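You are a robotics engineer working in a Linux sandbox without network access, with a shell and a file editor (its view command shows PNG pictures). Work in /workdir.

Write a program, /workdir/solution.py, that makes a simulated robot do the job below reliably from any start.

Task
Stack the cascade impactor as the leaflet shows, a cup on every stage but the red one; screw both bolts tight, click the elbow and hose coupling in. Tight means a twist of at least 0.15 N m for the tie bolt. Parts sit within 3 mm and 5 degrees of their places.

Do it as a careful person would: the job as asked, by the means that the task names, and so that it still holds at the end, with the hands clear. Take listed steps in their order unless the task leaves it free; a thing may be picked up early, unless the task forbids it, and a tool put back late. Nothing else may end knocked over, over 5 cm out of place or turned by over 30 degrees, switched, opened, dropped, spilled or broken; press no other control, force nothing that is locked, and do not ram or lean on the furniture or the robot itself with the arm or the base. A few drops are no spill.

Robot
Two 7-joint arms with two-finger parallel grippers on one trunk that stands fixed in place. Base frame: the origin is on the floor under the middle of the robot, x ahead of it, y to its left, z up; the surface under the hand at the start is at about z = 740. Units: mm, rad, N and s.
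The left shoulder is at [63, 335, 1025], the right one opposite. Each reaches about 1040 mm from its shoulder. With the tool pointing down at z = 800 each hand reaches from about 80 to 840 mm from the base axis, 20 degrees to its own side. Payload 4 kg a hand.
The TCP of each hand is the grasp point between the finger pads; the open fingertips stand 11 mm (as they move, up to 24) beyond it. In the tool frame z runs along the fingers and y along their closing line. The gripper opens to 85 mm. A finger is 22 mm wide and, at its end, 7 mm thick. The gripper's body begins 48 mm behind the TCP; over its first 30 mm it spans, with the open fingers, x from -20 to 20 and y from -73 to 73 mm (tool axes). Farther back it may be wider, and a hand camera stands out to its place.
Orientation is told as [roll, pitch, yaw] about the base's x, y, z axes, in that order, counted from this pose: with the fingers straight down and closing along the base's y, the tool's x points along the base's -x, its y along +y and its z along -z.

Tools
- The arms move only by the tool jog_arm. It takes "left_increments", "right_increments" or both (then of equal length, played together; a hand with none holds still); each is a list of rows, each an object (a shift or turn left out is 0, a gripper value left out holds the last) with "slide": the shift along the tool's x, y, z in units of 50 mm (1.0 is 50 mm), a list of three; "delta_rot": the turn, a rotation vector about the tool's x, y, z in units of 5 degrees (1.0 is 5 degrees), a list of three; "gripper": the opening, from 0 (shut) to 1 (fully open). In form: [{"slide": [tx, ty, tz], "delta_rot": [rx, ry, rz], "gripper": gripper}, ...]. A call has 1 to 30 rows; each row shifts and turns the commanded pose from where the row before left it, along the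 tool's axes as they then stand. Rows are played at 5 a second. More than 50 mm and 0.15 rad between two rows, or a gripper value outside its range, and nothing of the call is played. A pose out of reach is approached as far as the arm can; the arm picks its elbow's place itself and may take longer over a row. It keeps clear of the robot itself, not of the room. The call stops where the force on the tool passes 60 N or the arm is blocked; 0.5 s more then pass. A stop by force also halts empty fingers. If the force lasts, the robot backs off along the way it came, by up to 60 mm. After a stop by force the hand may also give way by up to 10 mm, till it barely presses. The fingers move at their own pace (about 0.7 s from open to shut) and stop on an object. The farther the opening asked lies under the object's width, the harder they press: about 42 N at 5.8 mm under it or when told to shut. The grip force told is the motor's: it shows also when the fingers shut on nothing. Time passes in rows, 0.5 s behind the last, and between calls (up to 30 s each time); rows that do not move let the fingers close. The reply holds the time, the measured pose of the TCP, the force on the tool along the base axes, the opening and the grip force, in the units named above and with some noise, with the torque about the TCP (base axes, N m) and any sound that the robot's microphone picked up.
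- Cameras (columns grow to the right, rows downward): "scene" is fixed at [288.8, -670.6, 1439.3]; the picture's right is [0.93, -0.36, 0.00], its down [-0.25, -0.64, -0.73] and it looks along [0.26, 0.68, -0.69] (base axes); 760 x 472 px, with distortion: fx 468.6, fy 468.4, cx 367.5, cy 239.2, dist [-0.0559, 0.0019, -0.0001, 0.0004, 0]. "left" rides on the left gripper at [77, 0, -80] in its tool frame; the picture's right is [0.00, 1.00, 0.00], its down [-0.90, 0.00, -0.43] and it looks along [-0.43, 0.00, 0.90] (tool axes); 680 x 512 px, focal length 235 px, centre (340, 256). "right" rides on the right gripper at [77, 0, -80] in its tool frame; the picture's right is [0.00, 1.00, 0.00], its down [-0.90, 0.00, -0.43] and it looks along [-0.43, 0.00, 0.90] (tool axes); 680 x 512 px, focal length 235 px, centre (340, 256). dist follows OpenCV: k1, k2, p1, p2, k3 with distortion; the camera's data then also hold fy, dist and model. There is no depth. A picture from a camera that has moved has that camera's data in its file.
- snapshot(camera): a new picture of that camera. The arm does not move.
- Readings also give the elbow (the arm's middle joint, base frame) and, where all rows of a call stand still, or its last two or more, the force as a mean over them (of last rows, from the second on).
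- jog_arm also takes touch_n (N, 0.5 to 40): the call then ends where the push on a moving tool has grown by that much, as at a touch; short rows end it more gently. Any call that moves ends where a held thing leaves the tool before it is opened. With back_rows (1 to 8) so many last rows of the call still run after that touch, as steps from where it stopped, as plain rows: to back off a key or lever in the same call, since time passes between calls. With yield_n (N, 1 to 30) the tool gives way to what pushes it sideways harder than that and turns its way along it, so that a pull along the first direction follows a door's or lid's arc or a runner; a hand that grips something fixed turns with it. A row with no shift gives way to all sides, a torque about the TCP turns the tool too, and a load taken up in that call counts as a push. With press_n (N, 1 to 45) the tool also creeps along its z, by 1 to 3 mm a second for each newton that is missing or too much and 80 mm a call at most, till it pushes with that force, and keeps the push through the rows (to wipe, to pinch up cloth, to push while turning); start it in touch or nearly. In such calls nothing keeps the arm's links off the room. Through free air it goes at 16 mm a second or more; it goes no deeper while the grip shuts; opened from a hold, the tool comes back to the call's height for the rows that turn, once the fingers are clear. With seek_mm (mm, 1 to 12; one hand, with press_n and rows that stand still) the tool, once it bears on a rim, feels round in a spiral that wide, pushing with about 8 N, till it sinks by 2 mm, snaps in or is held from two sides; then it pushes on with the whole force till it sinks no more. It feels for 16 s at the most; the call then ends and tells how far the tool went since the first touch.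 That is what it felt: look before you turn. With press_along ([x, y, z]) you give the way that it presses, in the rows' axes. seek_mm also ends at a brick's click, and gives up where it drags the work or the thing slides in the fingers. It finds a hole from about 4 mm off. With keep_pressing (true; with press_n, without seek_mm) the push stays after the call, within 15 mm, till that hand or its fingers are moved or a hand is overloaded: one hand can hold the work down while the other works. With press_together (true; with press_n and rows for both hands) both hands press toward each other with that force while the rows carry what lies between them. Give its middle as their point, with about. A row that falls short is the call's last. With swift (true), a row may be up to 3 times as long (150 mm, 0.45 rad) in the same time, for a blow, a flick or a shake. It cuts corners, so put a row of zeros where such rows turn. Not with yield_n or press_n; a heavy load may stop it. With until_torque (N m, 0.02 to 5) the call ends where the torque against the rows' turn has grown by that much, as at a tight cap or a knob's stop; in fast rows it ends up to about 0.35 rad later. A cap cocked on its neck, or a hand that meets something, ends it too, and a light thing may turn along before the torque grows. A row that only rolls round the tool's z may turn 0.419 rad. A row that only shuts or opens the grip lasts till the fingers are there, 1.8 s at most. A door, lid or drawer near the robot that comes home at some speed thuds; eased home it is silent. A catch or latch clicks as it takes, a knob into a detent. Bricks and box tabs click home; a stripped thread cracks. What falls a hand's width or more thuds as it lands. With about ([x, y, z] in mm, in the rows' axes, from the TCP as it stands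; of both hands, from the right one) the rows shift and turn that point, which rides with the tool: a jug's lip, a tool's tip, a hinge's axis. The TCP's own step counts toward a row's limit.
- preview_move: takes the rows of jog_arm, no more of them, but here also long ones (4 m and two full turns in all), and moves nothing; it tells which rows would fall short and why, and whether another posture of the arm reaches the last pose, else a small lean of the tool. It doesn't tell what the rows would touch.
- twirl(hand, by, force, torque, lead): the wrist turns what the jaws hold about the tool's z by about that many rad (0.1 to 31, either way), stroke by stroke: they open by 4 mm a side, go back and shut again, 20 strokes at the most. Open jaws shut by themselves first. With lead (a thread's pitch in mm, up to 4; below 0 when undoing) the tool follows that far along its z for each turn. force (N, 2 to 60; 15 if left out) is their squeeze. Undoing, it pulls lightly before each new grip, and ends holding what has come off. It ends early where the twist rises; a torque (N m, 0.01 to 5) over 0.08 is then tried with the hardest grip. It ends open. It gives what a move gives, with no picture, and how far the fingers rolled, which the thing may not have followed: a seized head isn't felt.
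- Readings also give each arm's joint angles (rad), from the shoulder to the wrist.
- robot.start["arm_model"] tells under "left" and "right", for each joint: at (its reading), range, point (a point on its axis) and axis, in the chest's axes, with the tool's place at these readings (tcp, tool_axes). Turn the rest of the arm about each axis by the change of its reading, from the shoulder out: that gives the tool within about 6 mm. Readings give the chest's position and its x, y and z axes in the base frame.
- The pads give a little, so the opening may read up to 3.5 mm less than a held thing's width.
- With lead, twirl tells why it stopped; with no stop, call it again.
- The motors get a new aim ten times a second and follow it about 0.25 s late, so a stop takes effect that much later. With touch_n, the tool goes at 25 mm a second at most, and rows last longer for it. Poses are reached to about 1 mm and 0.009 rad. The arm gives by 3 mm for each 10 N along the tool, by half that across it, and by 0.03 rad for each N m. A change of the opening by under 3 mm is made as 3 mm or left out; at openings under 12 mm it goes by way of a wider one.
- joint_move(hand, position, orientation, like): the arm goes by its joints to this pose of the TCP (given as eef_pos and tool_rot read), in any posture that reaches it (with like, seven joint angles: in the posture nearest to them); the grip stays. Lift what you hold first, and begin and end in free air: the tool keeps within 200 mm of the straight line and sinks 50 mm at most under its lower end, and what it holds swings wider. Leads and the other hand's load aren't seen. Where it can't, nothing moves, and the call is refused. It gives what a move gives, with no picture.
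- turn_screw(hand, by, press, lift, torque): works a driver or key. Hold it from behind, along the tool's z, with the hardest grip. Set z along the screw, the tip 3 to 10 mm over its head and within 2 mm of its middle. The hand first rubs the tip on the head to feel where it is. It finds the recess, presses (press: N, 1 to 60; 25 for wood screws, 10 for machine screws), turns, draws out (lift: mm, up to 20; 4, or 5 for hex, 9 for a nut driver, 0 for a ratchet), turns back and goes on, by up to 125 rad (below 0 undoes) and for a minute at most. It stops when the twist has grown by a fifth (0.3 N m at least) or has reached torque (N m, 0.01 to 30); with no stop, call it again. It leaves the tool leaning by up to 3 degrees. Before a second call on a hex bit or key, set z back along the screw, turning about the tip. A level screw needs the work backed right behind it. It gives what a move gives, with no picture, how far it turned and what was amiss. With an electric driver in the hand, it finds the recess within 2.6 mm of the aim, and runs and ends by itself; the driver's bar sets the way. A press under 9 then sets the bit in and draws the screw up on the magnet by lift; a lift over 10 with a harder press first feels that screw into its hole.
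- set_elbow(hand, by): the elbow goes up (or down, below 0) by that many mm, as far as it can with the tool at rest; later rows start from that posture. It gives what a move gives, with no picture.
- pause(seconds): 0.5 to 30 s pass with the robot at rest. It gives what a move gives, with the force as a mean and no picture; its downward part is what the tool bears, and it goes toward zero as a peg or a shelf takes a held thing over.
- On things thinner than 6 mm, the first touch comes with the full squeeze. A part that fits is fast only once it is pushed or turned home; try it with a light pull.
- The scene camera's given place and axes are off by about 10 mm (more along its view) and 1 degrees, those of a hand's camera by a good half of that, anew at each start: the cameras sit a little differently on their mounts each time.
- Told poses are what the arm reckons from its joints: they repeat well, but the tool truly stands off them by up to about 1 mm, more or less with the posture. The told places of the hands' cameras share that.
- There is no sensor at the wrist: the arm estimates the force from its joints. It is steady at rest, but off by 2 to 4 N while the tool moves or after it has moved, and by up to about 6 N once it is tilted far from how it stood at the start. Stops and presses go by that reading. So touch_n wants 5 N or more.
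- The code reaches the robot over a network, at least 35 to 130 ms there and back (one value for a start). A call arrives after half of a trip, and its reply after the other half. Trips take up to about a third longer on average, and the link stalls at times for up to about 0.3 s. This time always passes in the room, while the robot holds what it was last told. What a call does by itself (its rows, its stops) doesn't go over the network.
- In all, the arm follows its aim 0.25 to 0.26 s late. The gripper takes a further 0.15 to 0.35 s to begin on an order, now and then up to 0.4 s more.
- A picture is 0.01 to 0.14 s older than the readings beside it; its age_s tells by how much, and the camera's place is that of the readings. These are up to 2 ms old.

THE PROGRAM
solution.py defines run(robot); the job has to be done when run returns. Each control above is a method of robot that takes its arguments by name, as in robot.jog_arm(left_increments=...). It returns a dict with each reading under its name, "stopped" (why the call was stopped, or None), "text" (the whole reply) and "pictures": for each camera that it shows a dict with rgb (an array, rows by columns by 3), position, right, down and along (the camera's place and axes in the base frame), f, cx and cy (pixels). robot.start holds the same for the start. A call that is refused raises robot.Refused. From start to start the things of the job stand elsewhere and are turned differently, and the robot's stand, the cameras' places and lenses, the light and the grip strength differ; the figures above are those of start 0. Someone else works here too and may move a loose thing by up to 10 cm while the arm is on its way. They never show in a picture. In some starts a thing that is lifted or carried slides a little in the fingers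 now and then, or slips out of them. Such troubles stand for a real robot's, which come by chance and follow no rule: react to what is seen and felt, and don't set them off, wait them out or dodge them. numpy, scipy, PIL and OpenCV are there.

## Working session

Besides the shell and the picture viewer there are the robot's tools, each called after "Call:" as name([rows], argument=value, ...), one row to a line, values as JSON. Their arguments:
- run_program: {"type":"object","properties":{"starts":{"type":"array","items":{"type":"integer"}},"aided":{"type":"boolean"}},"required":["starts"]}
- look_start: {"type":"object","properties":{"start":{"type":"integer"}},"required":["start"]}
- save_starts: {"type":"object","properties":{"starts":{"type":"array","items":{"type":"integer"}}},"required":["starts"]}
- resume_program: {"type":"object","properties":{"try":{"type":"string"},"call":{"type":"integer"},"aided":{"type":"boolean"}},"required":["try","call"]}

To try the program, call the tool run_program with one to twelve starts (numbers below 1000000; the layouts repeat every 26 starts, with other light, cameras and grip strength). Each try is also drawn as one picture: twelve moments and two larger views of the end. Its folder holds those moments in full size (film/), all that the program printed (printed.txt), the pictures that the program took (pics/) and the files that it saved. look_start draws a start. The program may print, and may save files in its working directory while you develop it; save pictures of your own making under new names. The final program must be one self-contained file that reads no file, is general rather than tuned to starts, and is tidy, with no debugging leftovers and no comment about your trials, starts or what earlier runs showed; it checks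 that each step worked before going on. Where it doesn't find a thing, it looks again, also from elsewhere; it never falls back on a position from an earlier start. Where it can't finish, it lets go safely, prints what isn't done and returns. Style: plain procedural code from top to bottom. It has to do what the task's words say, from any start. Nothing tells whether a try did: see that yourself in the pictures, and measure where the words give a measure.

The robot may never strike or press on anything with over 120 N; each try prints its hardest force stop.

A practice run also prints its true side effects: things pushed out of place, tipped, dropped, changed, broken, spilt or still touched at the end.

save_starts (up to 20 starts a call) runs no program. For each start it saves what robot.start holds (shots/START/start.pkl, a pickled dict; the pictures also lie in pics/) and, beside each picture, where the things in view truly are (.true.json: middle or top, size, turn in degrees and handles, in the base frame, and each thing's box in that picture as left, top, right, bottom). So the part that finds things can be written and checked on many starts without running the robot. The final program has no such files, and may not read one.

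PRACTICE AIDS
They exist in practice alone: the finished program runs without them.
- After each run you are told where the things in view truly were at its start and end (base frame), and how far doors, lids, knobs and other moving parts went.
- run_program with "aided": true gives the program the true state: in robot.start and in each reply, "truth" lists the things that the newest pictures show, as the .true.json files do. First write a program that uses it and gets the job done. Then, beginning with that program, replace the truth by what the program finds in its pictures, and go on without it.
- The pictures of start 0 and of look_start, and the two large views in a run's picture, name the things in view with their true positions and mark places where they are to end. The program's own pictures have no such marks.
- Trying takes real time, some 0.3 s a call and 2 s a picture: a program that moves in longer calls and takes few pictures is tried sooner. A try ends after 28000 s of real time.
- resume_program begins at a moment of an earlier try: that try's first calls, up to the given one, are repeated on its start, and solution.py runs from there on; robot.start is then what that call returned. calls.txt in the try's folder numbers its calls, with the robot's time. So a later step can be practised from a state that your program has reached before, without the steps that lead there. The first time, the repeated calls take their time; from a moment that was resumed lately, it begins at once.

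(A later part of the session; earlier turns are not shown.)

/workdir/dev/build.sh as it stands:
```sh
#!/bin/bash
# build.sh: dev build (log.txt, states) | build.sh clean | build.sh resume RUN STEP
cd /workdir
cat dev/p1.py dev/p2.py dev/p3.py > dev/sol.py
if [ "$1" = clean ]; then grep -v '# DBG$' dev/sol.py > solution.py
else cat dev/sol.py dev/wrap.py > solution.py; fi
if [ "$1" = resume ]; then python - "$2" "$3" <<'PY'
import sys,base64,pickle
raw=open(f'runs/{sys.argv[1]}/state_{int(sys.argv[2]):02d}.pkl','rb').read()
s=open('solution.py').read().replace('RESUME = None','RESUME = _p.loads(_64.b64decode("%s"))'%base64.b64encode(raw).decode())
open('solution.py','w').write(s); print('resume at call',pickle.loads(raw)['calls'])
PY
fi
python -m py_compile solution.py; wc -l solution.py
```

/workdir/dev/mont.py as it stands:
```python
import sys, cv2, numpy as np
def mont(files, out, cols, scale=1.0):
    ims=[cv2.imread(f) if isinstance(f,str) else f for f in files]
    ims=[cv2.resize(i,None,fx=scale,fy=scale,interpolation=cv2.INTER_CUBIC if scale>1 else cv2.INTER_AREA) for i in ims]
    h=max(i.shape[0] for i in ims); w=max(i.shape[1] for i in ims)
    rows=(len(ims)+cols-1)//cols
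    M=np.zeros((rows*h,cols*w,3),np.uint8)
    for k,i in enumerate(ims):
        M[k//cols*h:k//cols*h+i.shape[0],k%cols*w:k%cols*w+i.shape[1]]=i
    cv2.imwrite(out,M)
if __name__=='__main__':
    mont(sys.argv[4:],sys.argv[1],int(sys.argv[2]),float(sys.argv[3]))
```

```bash
cd /workdir; cat dev/p3.py
```

```text
# ---------------------------------------------------------------- keeping track of the parts

def survey(robot, hand, lookouts):
    """Pictures of this hand's half of the table, with the fingers now wide and now narrow."""
    views = []
    for (x, y), opening in zip(lookouts, (85, 36, 85, 36)):
        stances = np.array([(x, y * SIDE[hand], world["table"] + z, 0, 0.26) for z in range(245, 370, 20)])
        costs = stances[:, 2] / 50 + strain(hand, stances) + crowding(stances, hand_spheres(85), obstacles())
        travel(robot, hand, stances[costs.argmin()], opening)
        views.append(look(robot, hand))
    return views


def take_stock(views, names):
    """Look for these parts all over the table. Returns the names of those that were not seen."""
    unseen = list(names)
    if any(name in RACK_PLACES for name in names):
        rating, rack = find_rack(views)
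        standing = {name: rack_pose(rack, name) for name in RACK_PLACES if name in names and rating > 0.6}
        print("    rack", round(rating, 2), [round(rate(views, standing_shape(name), pose), 2) for name, pose in standing.items()])  # DBG
        for name, pose in standing.items():
            if rate(views, standing_shape(name), pose) > 0.2:
                parts.update({"rack": rack, name: pose})
                unseen.remove(name)
    for kind, count in (("base", 8), ("cone", 8), ("stage", 20), ("cup", 30)):
        wanted, known = [name for name in unseen if kind_of(name) == kind], obstacles(unseen)
        found = [(rating, pose) for rating, pose in (candidates(views, kind, world["table"], count) if wanted else [])
                 if rating > 0.36 and distances(pose[0] + 6 * UP, known).min(initial=99) > 12]
        misfits = np.array([[colour_misfit(views, pose[0], name) if kind == "stage" else 0 for _, pose in found]
                            for name in wanted]).reshape(len(wanted), len(found))
        for row, column in zip(*linear_sum_assignment(misfits - [60 * rating for rating, _ in found])):
            print("    stock", wanted[row], found[column][1][0].round(), round(found[column][0], 2), round(misfits[row, column]), len(found))  # DBG
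            if misfits[row, column] < 24:
                parts[wanted[row]] = found[column][1]
                unseen.remove(wanted[row])
    if "base" in names and "base" not in unseen:
        parts["socket"] = compose(parts["base"], (SOCKET, np.eye(3)))
    return unseen


def search(robot, names, views):
    """Find these parts in the views at hand, else by looking round. Raises RuntimeError where that fails."""
    unseen = take_stock(views, names)
    first = "left" if names[0] in parts and parts[names[0]][0][1] > 0 else "right"
    for lookouts in (OTHER_LOOKOUTS, LOOKOUTS):
        views = []
        for hand in sorted(SIDE, key=lambda hand: hand != first):
            if unseen:
                views += survey(robot, hand, lookouts)
                unseen = take_stock(views, unseen)
    if unseen:
        raise RuntimeError(f"cannot find: {', '.join(unseen)}")
    spots = np.array([position[:2] for position, _ in parts.values()] + list(world.get("bounds", [])))
    world["bounds"] = np.array([spots.min(0), spots.max(0)])


def standing_shape(name):
    """The shape of a part as it shows where it stands, less what has been put on it."""
    kind = kind_of(name)
    if kind == "base" and stack:
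        top = max(parts[each][0][2] for each in stack if each in STAGES) - world["table"] + 25
        return dict(SHAPES[kind], humps=SHAPES[kind]["humps"] + [(0, 0, 28, BASE_SEAT - 1, top)])
    if name in STAGES and name in stack and name != stack[-1]:
        return SHAPES["filled stage"]
    return SHAPES[dict(bolt="knob", coupling="sunk coupling").get(kind, kind)]


def sight(view, name, least=0.0):
    """Correct a part's pose, if it is off by least mm, from a view that should show it. False if it is not there."""
    shape, (position, rotation) = standing_shape(name), parts[name]
    turns = np.radians(np.arange(-7.5, 8, 2.5)) if name == "cone" else [0]
    poses = [best_shift([view], shape, (position, yawed(turn) @ rotation), grid(1.5, 6, 6)) for turn in turns]
    poses = [fit([view], shape, pose, (3, 3, 0, 0, 0, 0.05 if "lines" in shape else 0)) for pose in poses]
    rating, pose = max(((rate([view], shape, pose), pose) for pose in poses), key=lambda item: item[0])
    print(f"    sight {name} r={rating:.2f} moved {(pose[0] - parts[name][0]).round(1)} yaw {np.degrees(yaw_of(pose[1] @ parts[name][1].T)):.1f}", true_error(name, pose))  # DBG
    if rating < (0.2 if name == "base" else 0.3):
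        return False
    toward = unit((view["eye"] - position) * (1, 1, 0))
    nearer = (pose[0] - position) @ toward
    if slanting(view) and abs(nearer) < 4:
        pose = (pose[0] - 0.7 * nearer * toward, pose[1])
    if np.linalg.norm(pose[0] - position) >= least:
        parts[name] = pose
    return True


def sight_load(view, hand):
    """Correct how the held part sits in the fingers, in case it has slid or swung.

    The grasp is believed unless the picture clearly tells otherwise, or the part has already missed its place.
    """
    arm = arms[hand]
    kind, tool = kind_of(arm["held"]), arm["pose"]
    shape, pivot = SHAPES[kind], (GRIPS[kind]["low"] + 5) * UP
    expected = compose(tool, arm["load"])
    swings = np.radians(np.arange(-12, 12.5, 1.0 if kind == "bolt" else 4.0))
    guesses = [turned(expected, swing * tool[1][:, 1], expected[0] + expected[1] @ pivot) for swing in swings]
    reach, trust = (15, 0.0) if arm["misses"] else (6, 0.14)
    axes = np.c_[np.cross(tool[1][:, 1], UP), tool[1][:, 1], UP]
    shifts = grid(1.0, 0, 0, 9) if slanting(view) else grid(1.5, reach, 0, 9) @ tool[1].T
    guesses = [best_shift([view], shape, guess, shifts) for guess in guesses]
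    guesses = sorted(guesses, key=lambda guess: -evidence(view, shape, guess).sum())[:3]
    twist = 0.05 if "lines" in shape else 0
    ahead, down = (0.1, 1.0) if slanting(view) else (1.0, 0.1)
    steady = fit([view], shape, expected, (ahead, 0.3, down, 0, 0, twist), axes, pivot)
    slid = max((fit([view], shape, guess, (3 * ahead, 0.3, 3, 0, 0.1, twist), axes, pivot) for guess in guesses),
               key=lambda pose: evidence(view, shape, pose).sum())
    pose = slid if evidence(view, shape, slid).sum() > (evidence(view, shape, steady) + trust).sum() else steady
    for tag, each in (("steady", steady), ("slid", slid)): print(f"    load {tag}{'*' if each is pose else ''} r={evidence(view, shape, each).mean() + 0.25:.2f} n={len(evidence(view, shape, each))} {((each[0] - expected[0]) @ axes).round(1)} {np.degrees(Rotation.from_matrix(each[1] @ expected[1].T).as_rotvec() @ axes).round(1)}", true_error(arm["held"], each))  # DBG
    if evidence(view, shape, pose).sum() > 0:
        arm["load"] = relative(tool, pose)


def true_error(name, pose):  # DBG
    kind = kind_of(name)  # DBG
    centre = pose[0] + pose[1][:, 2] * dict(stage=12.5, cup=6.5, cone=29, bolt=93, elbow=35, coupling=20, base=18, socket=0)[kind]  # DBG
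    near = [t for t in world["truth"] if kind in t["name"] and np.linalg.norm(t["centre"] - centre) < 18]  # DBG
    near.sort(key=lambda t: np.linalg.norm(t["centre"] - centre))  # DBG
    return f"| true err {(centre - near[0]['centre']).round(1)} at {near[0]['centre']} tilt {near[0]['tilt']} yaw {near[0]['yaw']}" if near else ""  # DBG
  # DBG
  # DBG
def footing(name):
    """The part that this one goes onto."""
    kind = kind_of(name)
    if kind == "coupling":
        return "socket"
    if kind == "bolt" or not stack:
        return "base"
    return "cone" if kind == "elbow" else [each for each in stack if each in STAGES][-1]


def place_for(name):
    """The pose that a part is to end in."""
    kind, base, below = kind_of(name), parts["base"], parts[footing(name)][0]
    if kind == "bolt":
        return compose(base, (np.array([0, POST_Y if name == "bolt 1" else -POST_Y, BOLT_SEAT]), np.eye(3)))
    seat = dict(cup=CUP_SEAT, elbow=ELBOW_SEAT, coupling=COUPLING_SEAT).get(kind, STAGE_PITCH if stack else BASE_SEAT)
    return below + seat * UP, base[1] @ yawed(np.pi if kind == "elbow" else 0)


# ---------------------------------------------------------------- handling

def nearest(stances, stance):
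    return stances[np.abs(stances[:, 3] - stance[3]).argmin()]


def take(robot, name):
    """Pick a part up. Returns the hand that holds it."""
    grip = GRIPS[kind_of(name)]
    for _ in range(4):
        cost, hand, load, stance = plan_grip(name, place_for(name))
        print(f"{name} t={world['reply']['clock']} {hand} cost {cost:.1f} at {stance[:3].round()} {np.degrees(stance[3:]).round()}")  # DBG
        if cost > 150:
            raise RuntimeError(f"no hand can get at {name}")
        travel(robot, hand, raised(stance, grip["rise"]), grip["opening"])
        view, before = look(robot, hand), parts[name]
        if not sight(view, name):
            search(robot, [name], [view])
        elif np.linalg.norm(parts[name][0] - before[0]) < 8:
            break
    else:
        raise RuntimeError(f"{name} does not stay where it is seen")
    arm = arms[hand]
    stance = nearest(holding_stances(kind_of(name), load, parts[name]), stance)
    if lower(robot, hand, stance, min(grip["rise"] - 14, 22), 0) > 2.5:
        raise RuntimeError(f"the fingers met something on the way down to {name}")
    set_fingers(robot, hand, grip["width"] - 7)
    print("    gap", arm["gap"], "q", np.round(world["reply"][hand + "_joint angles"], 2))  # DBG
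    if abs(arm["gap"] - grip["width"]) > 2.5:
        raise RuntimeError(f"the fingers did not close on {name}")
    position, rotation = relative(arm["pose"], parts[name])
    squared = spin(np.cross(rotation[:, 2], rotation[:, 2] * (1, 0, 1))) @ rotation
    arm.update(held=name, misses=0, load=(position * (1, 0, 1), squared))
    rise(robot, hand, grip["lift"], step=12, settle=0)
    return hand


def line_up(robot, hand, name):
    """Hold a part beside its place and look at both. Returns the stance that puts it there."""
    arm, kind = arms[hand], kind_of(name)
    for _ in range(4):
        cost, stance = best_put(hand, name, arm["load"], place_for(name))
        print(f"  put cost {cost:.1f} at {stance[:3].round()} {np.degrees(stance[3:]).round()}")  # DBG
        travel(robot, hand, standoff(kind, stance[None])[0])
        view = look(robot, hand)
        sight_load(view, hand)
        if not (sight(view, "cone") and sight(view, "base", least=4) if kind == "bolt" else sight(view, footing(name))):
            raise RuntimeError(f"the place for {name} is not where it was")
        better = nearest(holding_stances(kind, arm["load"], place_for(name)), stance)
        if np.linalg.norm(better[:3] - stance[:3]) < 8 and np.abs(better[3:] - stance[3:]).max() < 0.06:
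            return better
    raise RuntimeError(f"{name} does not keep still in the fingers")


def slot_way(stance, goal):
    """The poses that bring a hanging bolt round the end of the cone's ear and sideways into its slot."""
    centre, axes = parts["cone"]
    outward = axes[:, 1] * np.sign(axes[:, 1] @ (goal[0] - centre))
    spots = [centre + out * outward - front * parts["base"][1][:, 0] for out, front in ((76, 25), (76, 0), (66, 0), (POST_Y, 0))]
    return [pose_of(stance + np.r_[(spot - goal[0])[:2], HOVER, 0, 0]) for spot in spots]


def tap(robot, hand, stance, offset):
    """How far above its stance the coupling comes to bear when it is set down with this offset."""
    height = lower(robot, hand, stance + np.r_[offset, 0, 0], GRIPS["coupling"]["entry"], -4)
    arms[hand]["aim"] = arms[hand]["pose"]
    return height


def find_mouth(robot, hand, stance):
    """Tap the coupling's tip on the socket's rim and then round the mouth. Returns whether it sank in.

    The taps spread mostly along the camera's line of sight, where the picture tells least.
    """
    rim = tap(robot, hand, stance, -5.5 * parts["base"][1][:, 0])
    offsets = sorted(grid(1.7, 5.2, 1.8), key=lambda offset: np.hypot(offset[0], 1.8 * offset[1]))
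    return any(tap(robot, hand, stance, yawed(stance[3]) @ offset) < rim - 0.9 for offset in offsets)


def click_in(robot, hand, stance):
    """Push a part home from the mouth of its place, try it with a light pull, and push it home again."""
    arm = arms[hand]
    snapped = press(robot, hand, 22, 15) or press(robot, hand, 32, 15)
    print("    press", (arm["pose"][0] - stance[:3]).round(1), arm["force"])  # DBG
    press(robot, hand, 1, 12)
    seated, pull = arm["pose"][0][2], 1.5 * UP @ arm["aim"][1] / 50
    popped = "heard: pop" in jog(robot, hand, [dict(slide=pull.tolist())] * 3 + still(3))["text"]
    fast = snapped and not popped and arm["pose"][0][2] < seated + 3.6
    print("    pull", round(arm["pose"][0][2] - seated, 1), arm["force"])  # DBG
    jog(robot, hand, [dict(slide=(-pull).tolist())] * 3)
    press(robot, hand, 10, 6)
    press(robot, hand, 1, 6)
    print("    rest", (arm["pose"][0] - stance[:3]).round(1), arm["force"])  # DBG
    return fast


def in_countersink(robot, hand, stance, goal):
    """Lower a bolt and tell whether its tip is in the post. Where it stands high, compare it with the post's rim."""
    height = lower(robot, hand, stance, GRIPS["bolt"]["entry"], 4)
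    if height > 1.3:
        rim = lower(robot, hand, stance + np.r_[8 * unit((goal[0] - parts["base"][0])[:2]), 0, 0, 0], height + 2, 4)
        return lower(robot, hand, stance, height + 2, 4) < rim - 1.2
    return height > -2


def centre_stack(robot, hand, stance, goal):
    """Use the play between the stages to bring the top one over the middle of the base. Returns its new pose."""
    inward = np.r_[np.clip((parts["base"][0] - goal[0])[:2], -2.5, 2.5), 0]
    if np.abs(inward).max() < 0.6:
        return goal
    position, rotation = pose_of(stance)
    move(robot, hand, [(position + 2 * UP, rotation), (position + 2 * UP + inward, rotation), (position + inward, rotation)],
         step=3, settle=2)
    return goal[0] + inward, goal[1]


def let_go(robot, hand, height=50):
    """Open the fingers and rise clear."""
    arm = arms[hand]
    arm["held"] = None
    set_fingers(robot, hand, min(arm["gap"] + RELEASE, 85))
    rise(robot, hand, height, step=15)


def check_place(robot, hand, name):
    """Raises RuntimeError unless the part is seen where it was let go."""
    goal = parts[name]
    if not sight(look(robot, hand), name):
        raise RuntimeError(f"{name} is not seen in its place")
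    offset, twist = relative(goal, parts[name])
    if np.linalg.norm(offset) > 2.8 or abs(yaw_of(twist)) > 0.05:
        raise RuntimeError(f"{name} does not sit in its place")


def put(robot, hand, name):
    """Set the held part into its place and check that it sits there."""
    kind = kind_of(name)
    grip, stance, goal = GRIPS[kind], line_up(robot, hand, name), place_for(name)
    way = slot_way(stance, goal) if kind == "bolt" else [pose_of(raised(stance, HOVER))]
    move(robot, hand, way[:3], step=15)
    if kind == "bolt" and move(robot, hand, way[3:], step=3, settle=2, touch_n=7)["stopped"]:
        move(robot, hand, way[2::-1], step=8)
        raise RuntimeError(f"{name} missed the slot")
    if kind == "coupling":
        seated = find_mouth(robot, hand, stance) and click_in(robot, hand, stance)
    elif kind == "elbow":
        seated = lower(robot, hand, stance, grip["entry"], 1) < 6 and click_in(robot, hand, stance)
    elif kind == "bolt":
        seated = in_countersink(robot, hand, stance, goal)
    else:
        seated = abs(lower(robot, hand, stance, grip["entry"], 1)) < 2.8
    if not seated:
        move(robot, hand, way[::-1], step=8)
        raise RuntimeError(f"{name} did not go into its place")
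    if kind in ("stage", "cone"):
        goal = centre_stack(robot, hand, stance, goal)
    let_go(robot, hand, grip["rise"])
    parts[name] = goal
    if kind not in PUSH_FITS:
        check_place(robot, hand, name)


def put_back(robot, hand):
    """Set a held part down where it was taken from."""
    name = arms[hand]["held"]
    stance, lift = best_pick(hand, name, arms[hand]["load"])[1], GRIPS[kind_of(name)]["lift"]
    travel(robot, hand, raised(stance, lift))
    if lower(robot, hand, stance, lift - 8, 4) > 8:
        rise(robot, hand, 20, step=8)
        raise RuntimeError(f"{name} does not go back where it was")
    let_go(robot, hand)


def install(robot, name):
    """Bring a part to its place. Where that goes wrong, look again; after three misses, take it afresh."""
    for _ in range(8):
        hand = next((hand for hand in SIDE if arms[hand]["held"] == name), None)
        try:
            if hand and arms[hand]["misses"] >= 3:
                put_back(robot, hand)
                if not stack:
                    search(robot, ["base"], [look(robot, hand)])
                hand = None
            put(robot, hand or take(robot, name), name)
            stack.append(name)
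            return
        except RuntimeError as trouble:
            print(f"{trouble}; trying again")
            for hand, arm in arms.items():
                if arm["held"]:
                    arm["misses"] += 1
                elif not arm["parked"] and arm["pose"][0][2] < world["table"] + 260:
                    let_go(robot, hand)
    raise RuntimeError(f"{name} could not be put in its place")


def next_cup():
    """The farthest loose cup that can be had well, as the stack will grow in front of it."""
    loose = sorted((name for name in CUPS if name not in stack), key=lambda name: -parts[name][0][0])
    return min(loose, key=lambda name: plan_grip(name, place_for(name))[0] // 15)


def twirl_stance(name):
    """The hand and its stance for turning a bolt's knob, leaning as little as the reach allows.

    The fingertips keep one height: low enough for the knob when it is home, and above the slope of the cone.
    """
    choices, middle = [], np.r_[parts[name][0][:2], world["table"] + BOLT_HOME + KNOB_TOP - 1.5]
    for hand in SIDE:
        heading = np.arctan2(middle[1] - 335 * SIDE[hand], middle[0] - 60)
        for tilt in np.radians(np.arange(0, 16, 0.5)):
            stance = np.r_[middle - attitude(heading, tilt)[:, 2] * (fingertip(24) - 5), heading, tilt]
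            length = np.linalg.norm(shoulder_to_wrist(hand, stance[None])[0])
            choices.append((tilt + max(length - 724, 0), length, hand, stance))
    return min(choices, key=lambda choice: choice[:2])[2:]


def tighten(robot, name):
    """Screw a bolt down until it resists twice over, and check that it went down."""
    hand, stance = twirl_stance(name)
    print(f"tighten {name} t={world['reply']['clock']} {hand} {stance[:3].round()} {np.degrees(stance[3:]).round(1)}")  # DBG
    arm, above, rolled = arms[hand], raised(stance, 38) + (0, 0, 0, 0, 0.1), 0
    for _ in range(3):
        travel(robot, hand, above, 33)
        if not sight(look(robot, hand), name):
            raise RuntimeError(f"the knob of {name} is not where it was")
        stance = twirl_stance(name)[1]
        move(robot, hand, [pose_of(raised(stance, 24))], step=8, settle=0)
        lower(robot, hand, stance, 14, 0)
        for _ in range(7):
            reply = read(robot.twirl(hand=hand, by=31, force=15, lead=0.15, torque=0.3))
            print("    twirl", reply["fingers rolled"], reply["strokes"], reply["stopped"], (arm["pose"][0] - stance[:3]).round(1), arm["force"], reply[hand + "_moment"], np.round(reply[hand + "_joint angles"], 2))  # DBG
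            rolled += reply["fingers rolled"]
            resists = "torque" in (reply["stopped"] or "")
            tight = resists and abs(reply["fingers rolled"]) < 0.3
            if tight or (reply["stopped"] and not resists):
                break
        arm["aim"] = arm["pose"]
        if arm["gap"] < 30:
            set_fingers(robot, hand, 33)
        rise(robot, hand, 24, step=8)
        centre_wrist(robot, hand)
        move(robot, hand, [pose_of(above)])
        height = max(BOLT_SEAT - THREAD_PITCH * rolled / (2 * np.pi), BOLT_HOME)
        parts[name] = (np.r_[parts[name][0][:2], world["table"] + height], parts[name][1])
        if tight and height < BOLT_HOME + 1.5:
            return
    raise RuntimeError(f"{name} did not get tight")


# ---------------------------------------------------------------- the job

def get_ready(robot):
    """Bring the arms to rest, find how the cameras sit and where everything is."""
    read(robot.start)
    for hand in SIDE:
        unfold(robot, hand)
    views, tables = [], []
    for hand in SIDE:
        own, table = calibrate(hand, survey(robot, hand, LOOKOUTS))
        views += own
        tables.append(table)
    world["table"] = np.mean(tables)
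    search(robot, ["base", "cone", *STAGES, *RACK_PLACES, *CUPS], views)
    print("tables", np.round(tables, 1), "base", parts["base"][0].round(1), np.degrees(yaw_of(parts["base"][1])).round(1))  # DBG


def run(robot):
    steps = [step for stage in STAGES for step in (stage, "cup")][:-1]
    steps += ["cone", "bolt 1", "bolt 2", "tighten bolt 1", "tighten bolt 2", "elbow", "coupling"]
    try:
        get_ready(robot)
        while steps:
            if steps[0].startswith("tighten"):
                tighten(robot, steps[0].removeprefix("tighten "))
            else:
                install(robot, next_cup() if steps[0] == "cup" else steps[0])
            steps.pop(0)
    except (RuntimeError, robot.Refused) as trouble:
        print(f"Stopped: {trouble}. Not done: {', '.join(steps)}.")
    for hand in SIDE:
        try:
            if arms[hand]["held"]:
                put_back(robot, hand)
            park(robot, hand)
        except (RuntimeError, robot.Refused) as trouble:
            print(f"The {hand} hand is not at rest: {trouble}.")
    if not steps:
        print("The impactor is assembled.")
```

```bash
cd /workdir; cat dev/sliptest.py; echo ------; cat dev/wrap.py; echo ------; cat dev/off.py; echo -----; cat dev/ed.py; ls runs | tail -30; nproc; free -g
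```

```text
def run(robot):
    np.set_printoptions(suppress=True, legacy="1.25", linewidth=200)
    _D.update(log=open("log.txt", "w", buffering=1), t0=_t.time())
    try:
        _slips(_Proxy(robot))
    except Exception:
        print(_tb.format_exc()); _b.print(_tb.format_exc()[-500:])


def _slips(robot):
    get_ready(robot)
    rng = np.random.default_rng(1)
    def free(name):
        pr = obstacles([name]); best = (-1, None)
        for d in circle(1, 0, 16):
            pts = parts[name][0] + 6 * UP + d * np.arange(0, 81, 20)[:, None]
            c = distances(pts, pr).min()
            if pts[:, 0].min() > 450 and pts[:, 0].max() < 760 and c > best[0]: best = (c, d)
        return best
    names = sorted(STAGES + CUPS, key=lambda n: -free(n)[0])[:8]
    cycles = 0
    for name in names * 3:
        if name not in parts or _t.time() - _D["t0"] > 1500: continue
        kind = kind_of(name); width = GRIPS[kind]["width"]
        hand = take(robot, name) if True else None
        arm = arms[hand]; d = free(name)[1]
        p, R = arm["aim"]; p = p - 25 * UP
        under, height = 7, 25
        for k in range(8):
            try:
                if k:
                    under, height = [(7, 80), (2.5, 80), (7, 80), (2.5, 80), (7, 25), (2.5, 25)][cycles % 6]
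                    set_fingers(robot, hand, width - under); arm["held"] = name
                    g = (arm["gap"], world["reply"][hand + "_grip_force"])
                    print("  cycle", name, under, height, g)
                    rise(robot, hand, 25, step=12, settle=0)
                cycles += 1
                move(robot, hand, [(p + height * UP, R), (p + height * UP + 70 * d, R), (p + height * UP, R), (p + height * UP + 70 * d, R), (p + height * UP, R), (p + 8 * UP, R)], settle=0)
                move(robot, hand, [(p, R)], step=4, settle=1, touch_n=7)
                arm["held"] = None
                set_fingers(robot, hand, width + 11)
            except RuntimeError as e:
                at = compose(arm["pose"], arm["load"])[0] - parts[name][0]
                let_go(robot, hand, 110)
                look(robot, hand)
                others = [v[0] for n, v in parts.items() if n != name]
                near = [t for t in world["truth"] if kind in t["name"] and min(np.linalg.norm((np.array(t["centre"]) - o)[:2]) for o in others) > 8]
                near.sort(key=lambda t: np.linalg.norm(np.array(t["centre"]) - parts[name][0]))
                t = near[0] if near else None
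                print(f"SLIP c{cycles} {kind} under {under} h {height} tilt {np.degrees(stance_of((p, R))[4]):.0f} at {at.round()} ->", t and ((np.array(t["centre"]) - parts[name][0]).round(), t["tilt"]))
                if t and t["tilt"] < 5: parts[name] = (np.r_[t["centre"][:2], world["table"]], np.eye(3))
                else: parts[kind + " ghost " + name] = parts.pop(name) if not t else (np.r_[t["centre"][:2], world["table"]], np.eye(3)); parts.pop(name, None)
                break
        else:
            rise(robot, hand, 60)
    print("cycles", cycles)
------


# ---- development wrapper
import builtins as _b, pickle as _p, base64 as _64, time as _t, traceback as _tb
RESUME = None
ONLY = None
_run, _install, _tighten, _ready, _next_cup = run, install, tighten, get_ready, next_cup
_D = dict(calls=0, step=0, log=None)


def print(*a):
    text = " ".join(map(str, a))
    _D["log"].write(text + "\n")
    if not text.startswith(" ") and " t=" not in text and not text.startswith("tables"):
        _b.print(text[:150])


class _Proxy:
    def __init__(self, robot):
        self.r, self.start, self.Refused = robot, robot.start, robot.Refused

    def __getattr__(self, name):
        def call(**k):
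            _D["calls"] += 1
            reply = getattr(self.r, name)(**k)
            heard = [l for l in reply["text"].split("\n") if "heard" in l]
            if name == "snapshot": print(f"    [{_D['calls']}] pic {k['camera']} gap {reply[k['camera'] + '_finger_gap'] if k['camera'] != 'scene' and k['camera'] + '_finger_gap' in reply else ''}")
            if heard or reply["stopped"]: print(f"    [{_D['calls']}] {name} {(reply['stopped'] or '')[:160]} {heard or ''}")
            return reply
        return call


def _step(f):
    def g(robot, name):
        _D["step"] += 1
        if RESUME and _D["step"] < RESUME["step"]:
            return
        if ONLY and name not in ONLY:
            if f is _install:
                parts[f"{kind_of(name)} ghost {name}"] = parts[name]
                parts[name] = place_for(name); stack.append(name)
            return
        state = dict(arms=arms, world={k: v for k, v in world.items() if k not in ("reply", "truth")}, parts=parts, stack=stack, step=_D["step"], calls=_D["calls"])
        _p.dump(state, open(f"state_{_D['step']:02d}.pkl", "wb"))
        print(f" == step {_D['step']} {name} call {_D['calls']} real {_t.time() - _D['t0']:.0f} cpu {_t.process_time():.0f}")
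        f(robot, name)
    return g


install, tighten = _step(_install), _step(_tighten)


def next_cup():
    return "cup" if RESUME and _D["step"] + 1 < RESUME["step"] else _next_cup()


def get_ready(robot):
    if not RESUME:
        return _ready(robot)
    for hand in arms:
        arms[hand].update(RESUME["arms"][hand])
    world.update(RESUME["world"]); parts.update(RESUME["parts"]); stack.extend(RESUME["stack"]); _D["calls"] = RESUME["calls"]
    world["reply"] = robot.start


def run(robot):
    np.set_printoptions(suppress=True, legacy="1.25", linewidth=200)
    _D.update(log=open("log.txt", "w", buffering=1), t0=_t.time())
    try:
        _run(_Proxy(robot))
    except Exception:
        print(_tb.format_exc()); _b.print(_tb.format_exc()[-700:])
    _b.print("clock", world["reply"]["clock"], "real", round(_t.time() - _D["t0"]), "cpu", round(_t.process_time()))
------
import sys,glob,json,pickle,time,os; sys.path.insert(0,'/workdir/dev')
from lib import loadpic, rpy2R
from mont import mont
import numpy as np, cv2
np.set_printoptions(suppress=True,legacy='1.25',linewidth=200)
TRUTH=pickle.load(open('/workdir/dev/truth.pkl','rb'))
def tool_of(p):
    a=np.radians(25.47); B=np.array([[0,1,0],[-np.cos(a),0,-np.sin(a)],[-np.sin(a),0,np.cos(a)]]).T
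    u,_,vt=np.linalg.svd(np.array([p['right'],p['down'],p['along']]).T); R=u@vt@B.T
    return np.array(p['position'])-R@[77,0,-80],R
def survey_views(M,s,h):
    fs=[f for f in sorted(glob.glob(f'/workdir/runs/016_start{s}/pics/*_{h}.png')) if '000_' not in f]; V=[]
    for k,f in enumerate(fs):
        r=json.load(open(f'/workdir/runs/016_start{s}/read_{h}_{k}.json'))
        p=loadpic(f); V.append(M.make_view(p,tool_of(p),r[h+'_finger_gap'],np.zeros(6)))
    return V
def overlay(M,view,items,box=None,k=3,edges=False,gain=1.0):
    if box is None:
        px=np.concatenate([M.project(view,M.shown_outline(view,dict(s,uncovered=True),p)[0]) for s,p in items]); c=(px.min(0)+px.max(0))/2; r=max(np.ptp(px,axis=0))/2+8
        box=(c[0]-r,c[1]-r,c[0]+r,c[1]+r); k=k*75/r if k<20 else k/(2*r)
    A=np.array([[k,0,-k*box[0]],[0,k,-k*box[1]]],float)
    im=cv2.warpAffine(np.clip(view['rgb'][:,:,::-1]*gain,0,255).astype(np.uint8),A,(int(k*(box[2]-box[0])),int(k*(box[3]-box[1]))),flags=cv2.INTER_CUBIC)
    dot=lambda p,c,r=1.2: cv2.circle(im,tuple(np.round((k*(p-box[:2]))*8).astype(int)),int(8*r),c,-1,cv2.LINE_AA,3)
    if edges:
        for p,w in zip(view['pixels'],view['weights']):
            if box[0]<p[0]<box[2] and box[1]<p[1]<box[3]: dot(p,(0,int(255*w),int(255*w)),0.7)
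    for s,p in items:
        P,T,_=M.shown_outline(view,s,p)
        if len(P)==0: continue
        o,w,n=M.match_edges(view,P,T,0.7)
        for q,ww in zip(M.project(view,P),w): dot(q,(0,255,0) if ww>0.4 else (0,0,255))
    return im
MOUNT0={'left':np.r_[1.8,1.2,-4.,np.radians([0.08,-0.31,0.35])],'right':np.r_[-5,-6.4,-0.3,np.radians([-0.23,0.24,0.38])]}
def view0(M,run,n,h,gap):
    p=loadpic(f'/workdir/runs/{run}_start0/pics/{n:03d}_{h}.png'); return M.make_view(p,tool_of(p),gap,MOUNT0[h])
def orthov(M,v,pose,x0,x1,y0,y1,z,res=0.25,gain=1.0,plane='xy'):
    xs=np.arange(x0,x1,res); ys=np.arange(y1,y0,-res); X,Y=np.meshgrid(xs,ys); Z=np.full_like(X,z)
    P=np.stack({'xy':[X,Y,Z],'xz':[X,Z,Y],'yz':[Z,X,Y]}[plane],-1)
    uv=M.project(v,pose[0]+P@pose[1].T).astype(np.float32)
    im=cv2.remap(np.clip(v['rgb'][:,:,::-1]*gain,0,255).astype(np.uint8),uv[...,0],uv[...,1],cv2.INTER_CUBIC)
    for x in range(int(np.ceil(x0/10))*10,int(x1),10):
        u=int((x-x0)/res); cv2.line(im,(u,0),(u,8),(0,255,255)); x%20 or cv2.putText(im,str(x),(u-8,20),0,0.35,(0,255,255))
    for y in range(int(np.ceil(y0/10))*10,int(y1),10):
        u=int((y1-y)/res); cv2.line(im,(0,u),(8,u),(0,255,255)); cv2.putText(im,str(y),(10,u+4),0,0.35,(0,255,255))
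    return im
def load_survey(M,s):
    V,table=pickle.load(open(f'/tmp/sv{s}.pkl','rb')); M.world['table']=table
    for v in V: v['tree']=M.cKDTree(M.edge_keys(v['pixels'],v['normals']))
    return V
def run_mounts(M,run):
    f=f'/tmp/mount_{run}.pkl'
    if not os.path.exists(f):
        out={}
        for h in ('left','right'):
            fs=[x for x in sorted(glob.glob(f'/workdir/runs/{run}/pics/*_{h}.png')) if '000_' not in x][:4]
            V=[]
            for x,g in zip(fs,(85.2,36,85.2,36)):
                p=loadpic(x); V.append(M.make_view(p,tool_of(p),g,np.zeros(6)))
            V,t=M.calibrate(h,V); out[h]=M.arms[h]['mount'].copy(); out[h+'t']=t
        pickle.dump(out,open(f,'wb'))
    return pickle.load(open(f,'rb'))
def rview(M,run,n,gap):
    f=glob.glob(f'/workdir/runs/{run}/pics/{n:03d}_*.png')[0]; h='left' if 'left' in f else 'right'
    p=loadpic(f); return M.make_view(p,tool_of(p),gap,run_mounts(M,run)[h])
import re
def picfile(run,call):
    calls=[int(m) for m in re.findall(r'\[(\d+)\] pic',open(f'/workdir/runs/{run}/log.txt').read())]
    fs=[f for f in sorted(glob.glob(f'/workdir/runs/{run}/pics/*.png')) if '/000_' not in f]
    return fs[calls.index(call)]
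def restore(M,run,step):
    st=pickle.load(open(f'/workdir/runs/{run}/state_{step:02d}.pkl','rb'))
    M.parts.clear(); M.parts.update(st['parts']); M.stack[:]=st['stack']; M.world.update(st['world']); M.world['truth']=[]
    for h in M.SIDE: M.arms[h].update(st['arms'][h])
def cview(M,run,call,gap):
    f=picfile(run,call); h='left' if 'left' in f else 'right'
    p=loadpic(f); return M.make_view(p,tool_of(p),gap,M.arms[h]['mount'])
-----
def sub(f, a, b):
    f='/workdir/dev/'+f+'.py'; s=open(f).read(); assert s.count(a)==1,(f,a[:80],s.count(a)); open(f,'w').write(s.replace(a,b))
def fn(f, name, new):
    "replace a whole top-level function"
    import re
    f='/workdir/dev/'+f+'.py'; s=open(f).read()
    m=re.search(r'^def '+name+r'\(.*?(?=\n\n\n|\n  # DBG\n|\n?\Z)',s,re.S|re.M); assert m,name
    open(f,'w').write(s[:m.start()]+new.strip('\n')+s[m.end():] if new else s[:m.start()]+s[m.end()+3:])
019_start13
019_start19
019_start2
019_start22
019_start3
019_start4
020_start12
020_start13
020_start2
020_start4
021_start31
021_start32
021_start33
021_start34
021_start35
021_start36
021_start37
021_start40
021_start41
025_start12
025_start134
025_start19
025_start33
025_start40
026_start40
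026_start41
027_start19
027_start3
027_start36
027_start40
2
               total        used        free      shared  buff/cache   available
Mem:               3           0           3           0           0           3
Swap:              0           0           0
```

```bash
cd /workdir; dev/build.sh
```

```text
1397 solution.py
```

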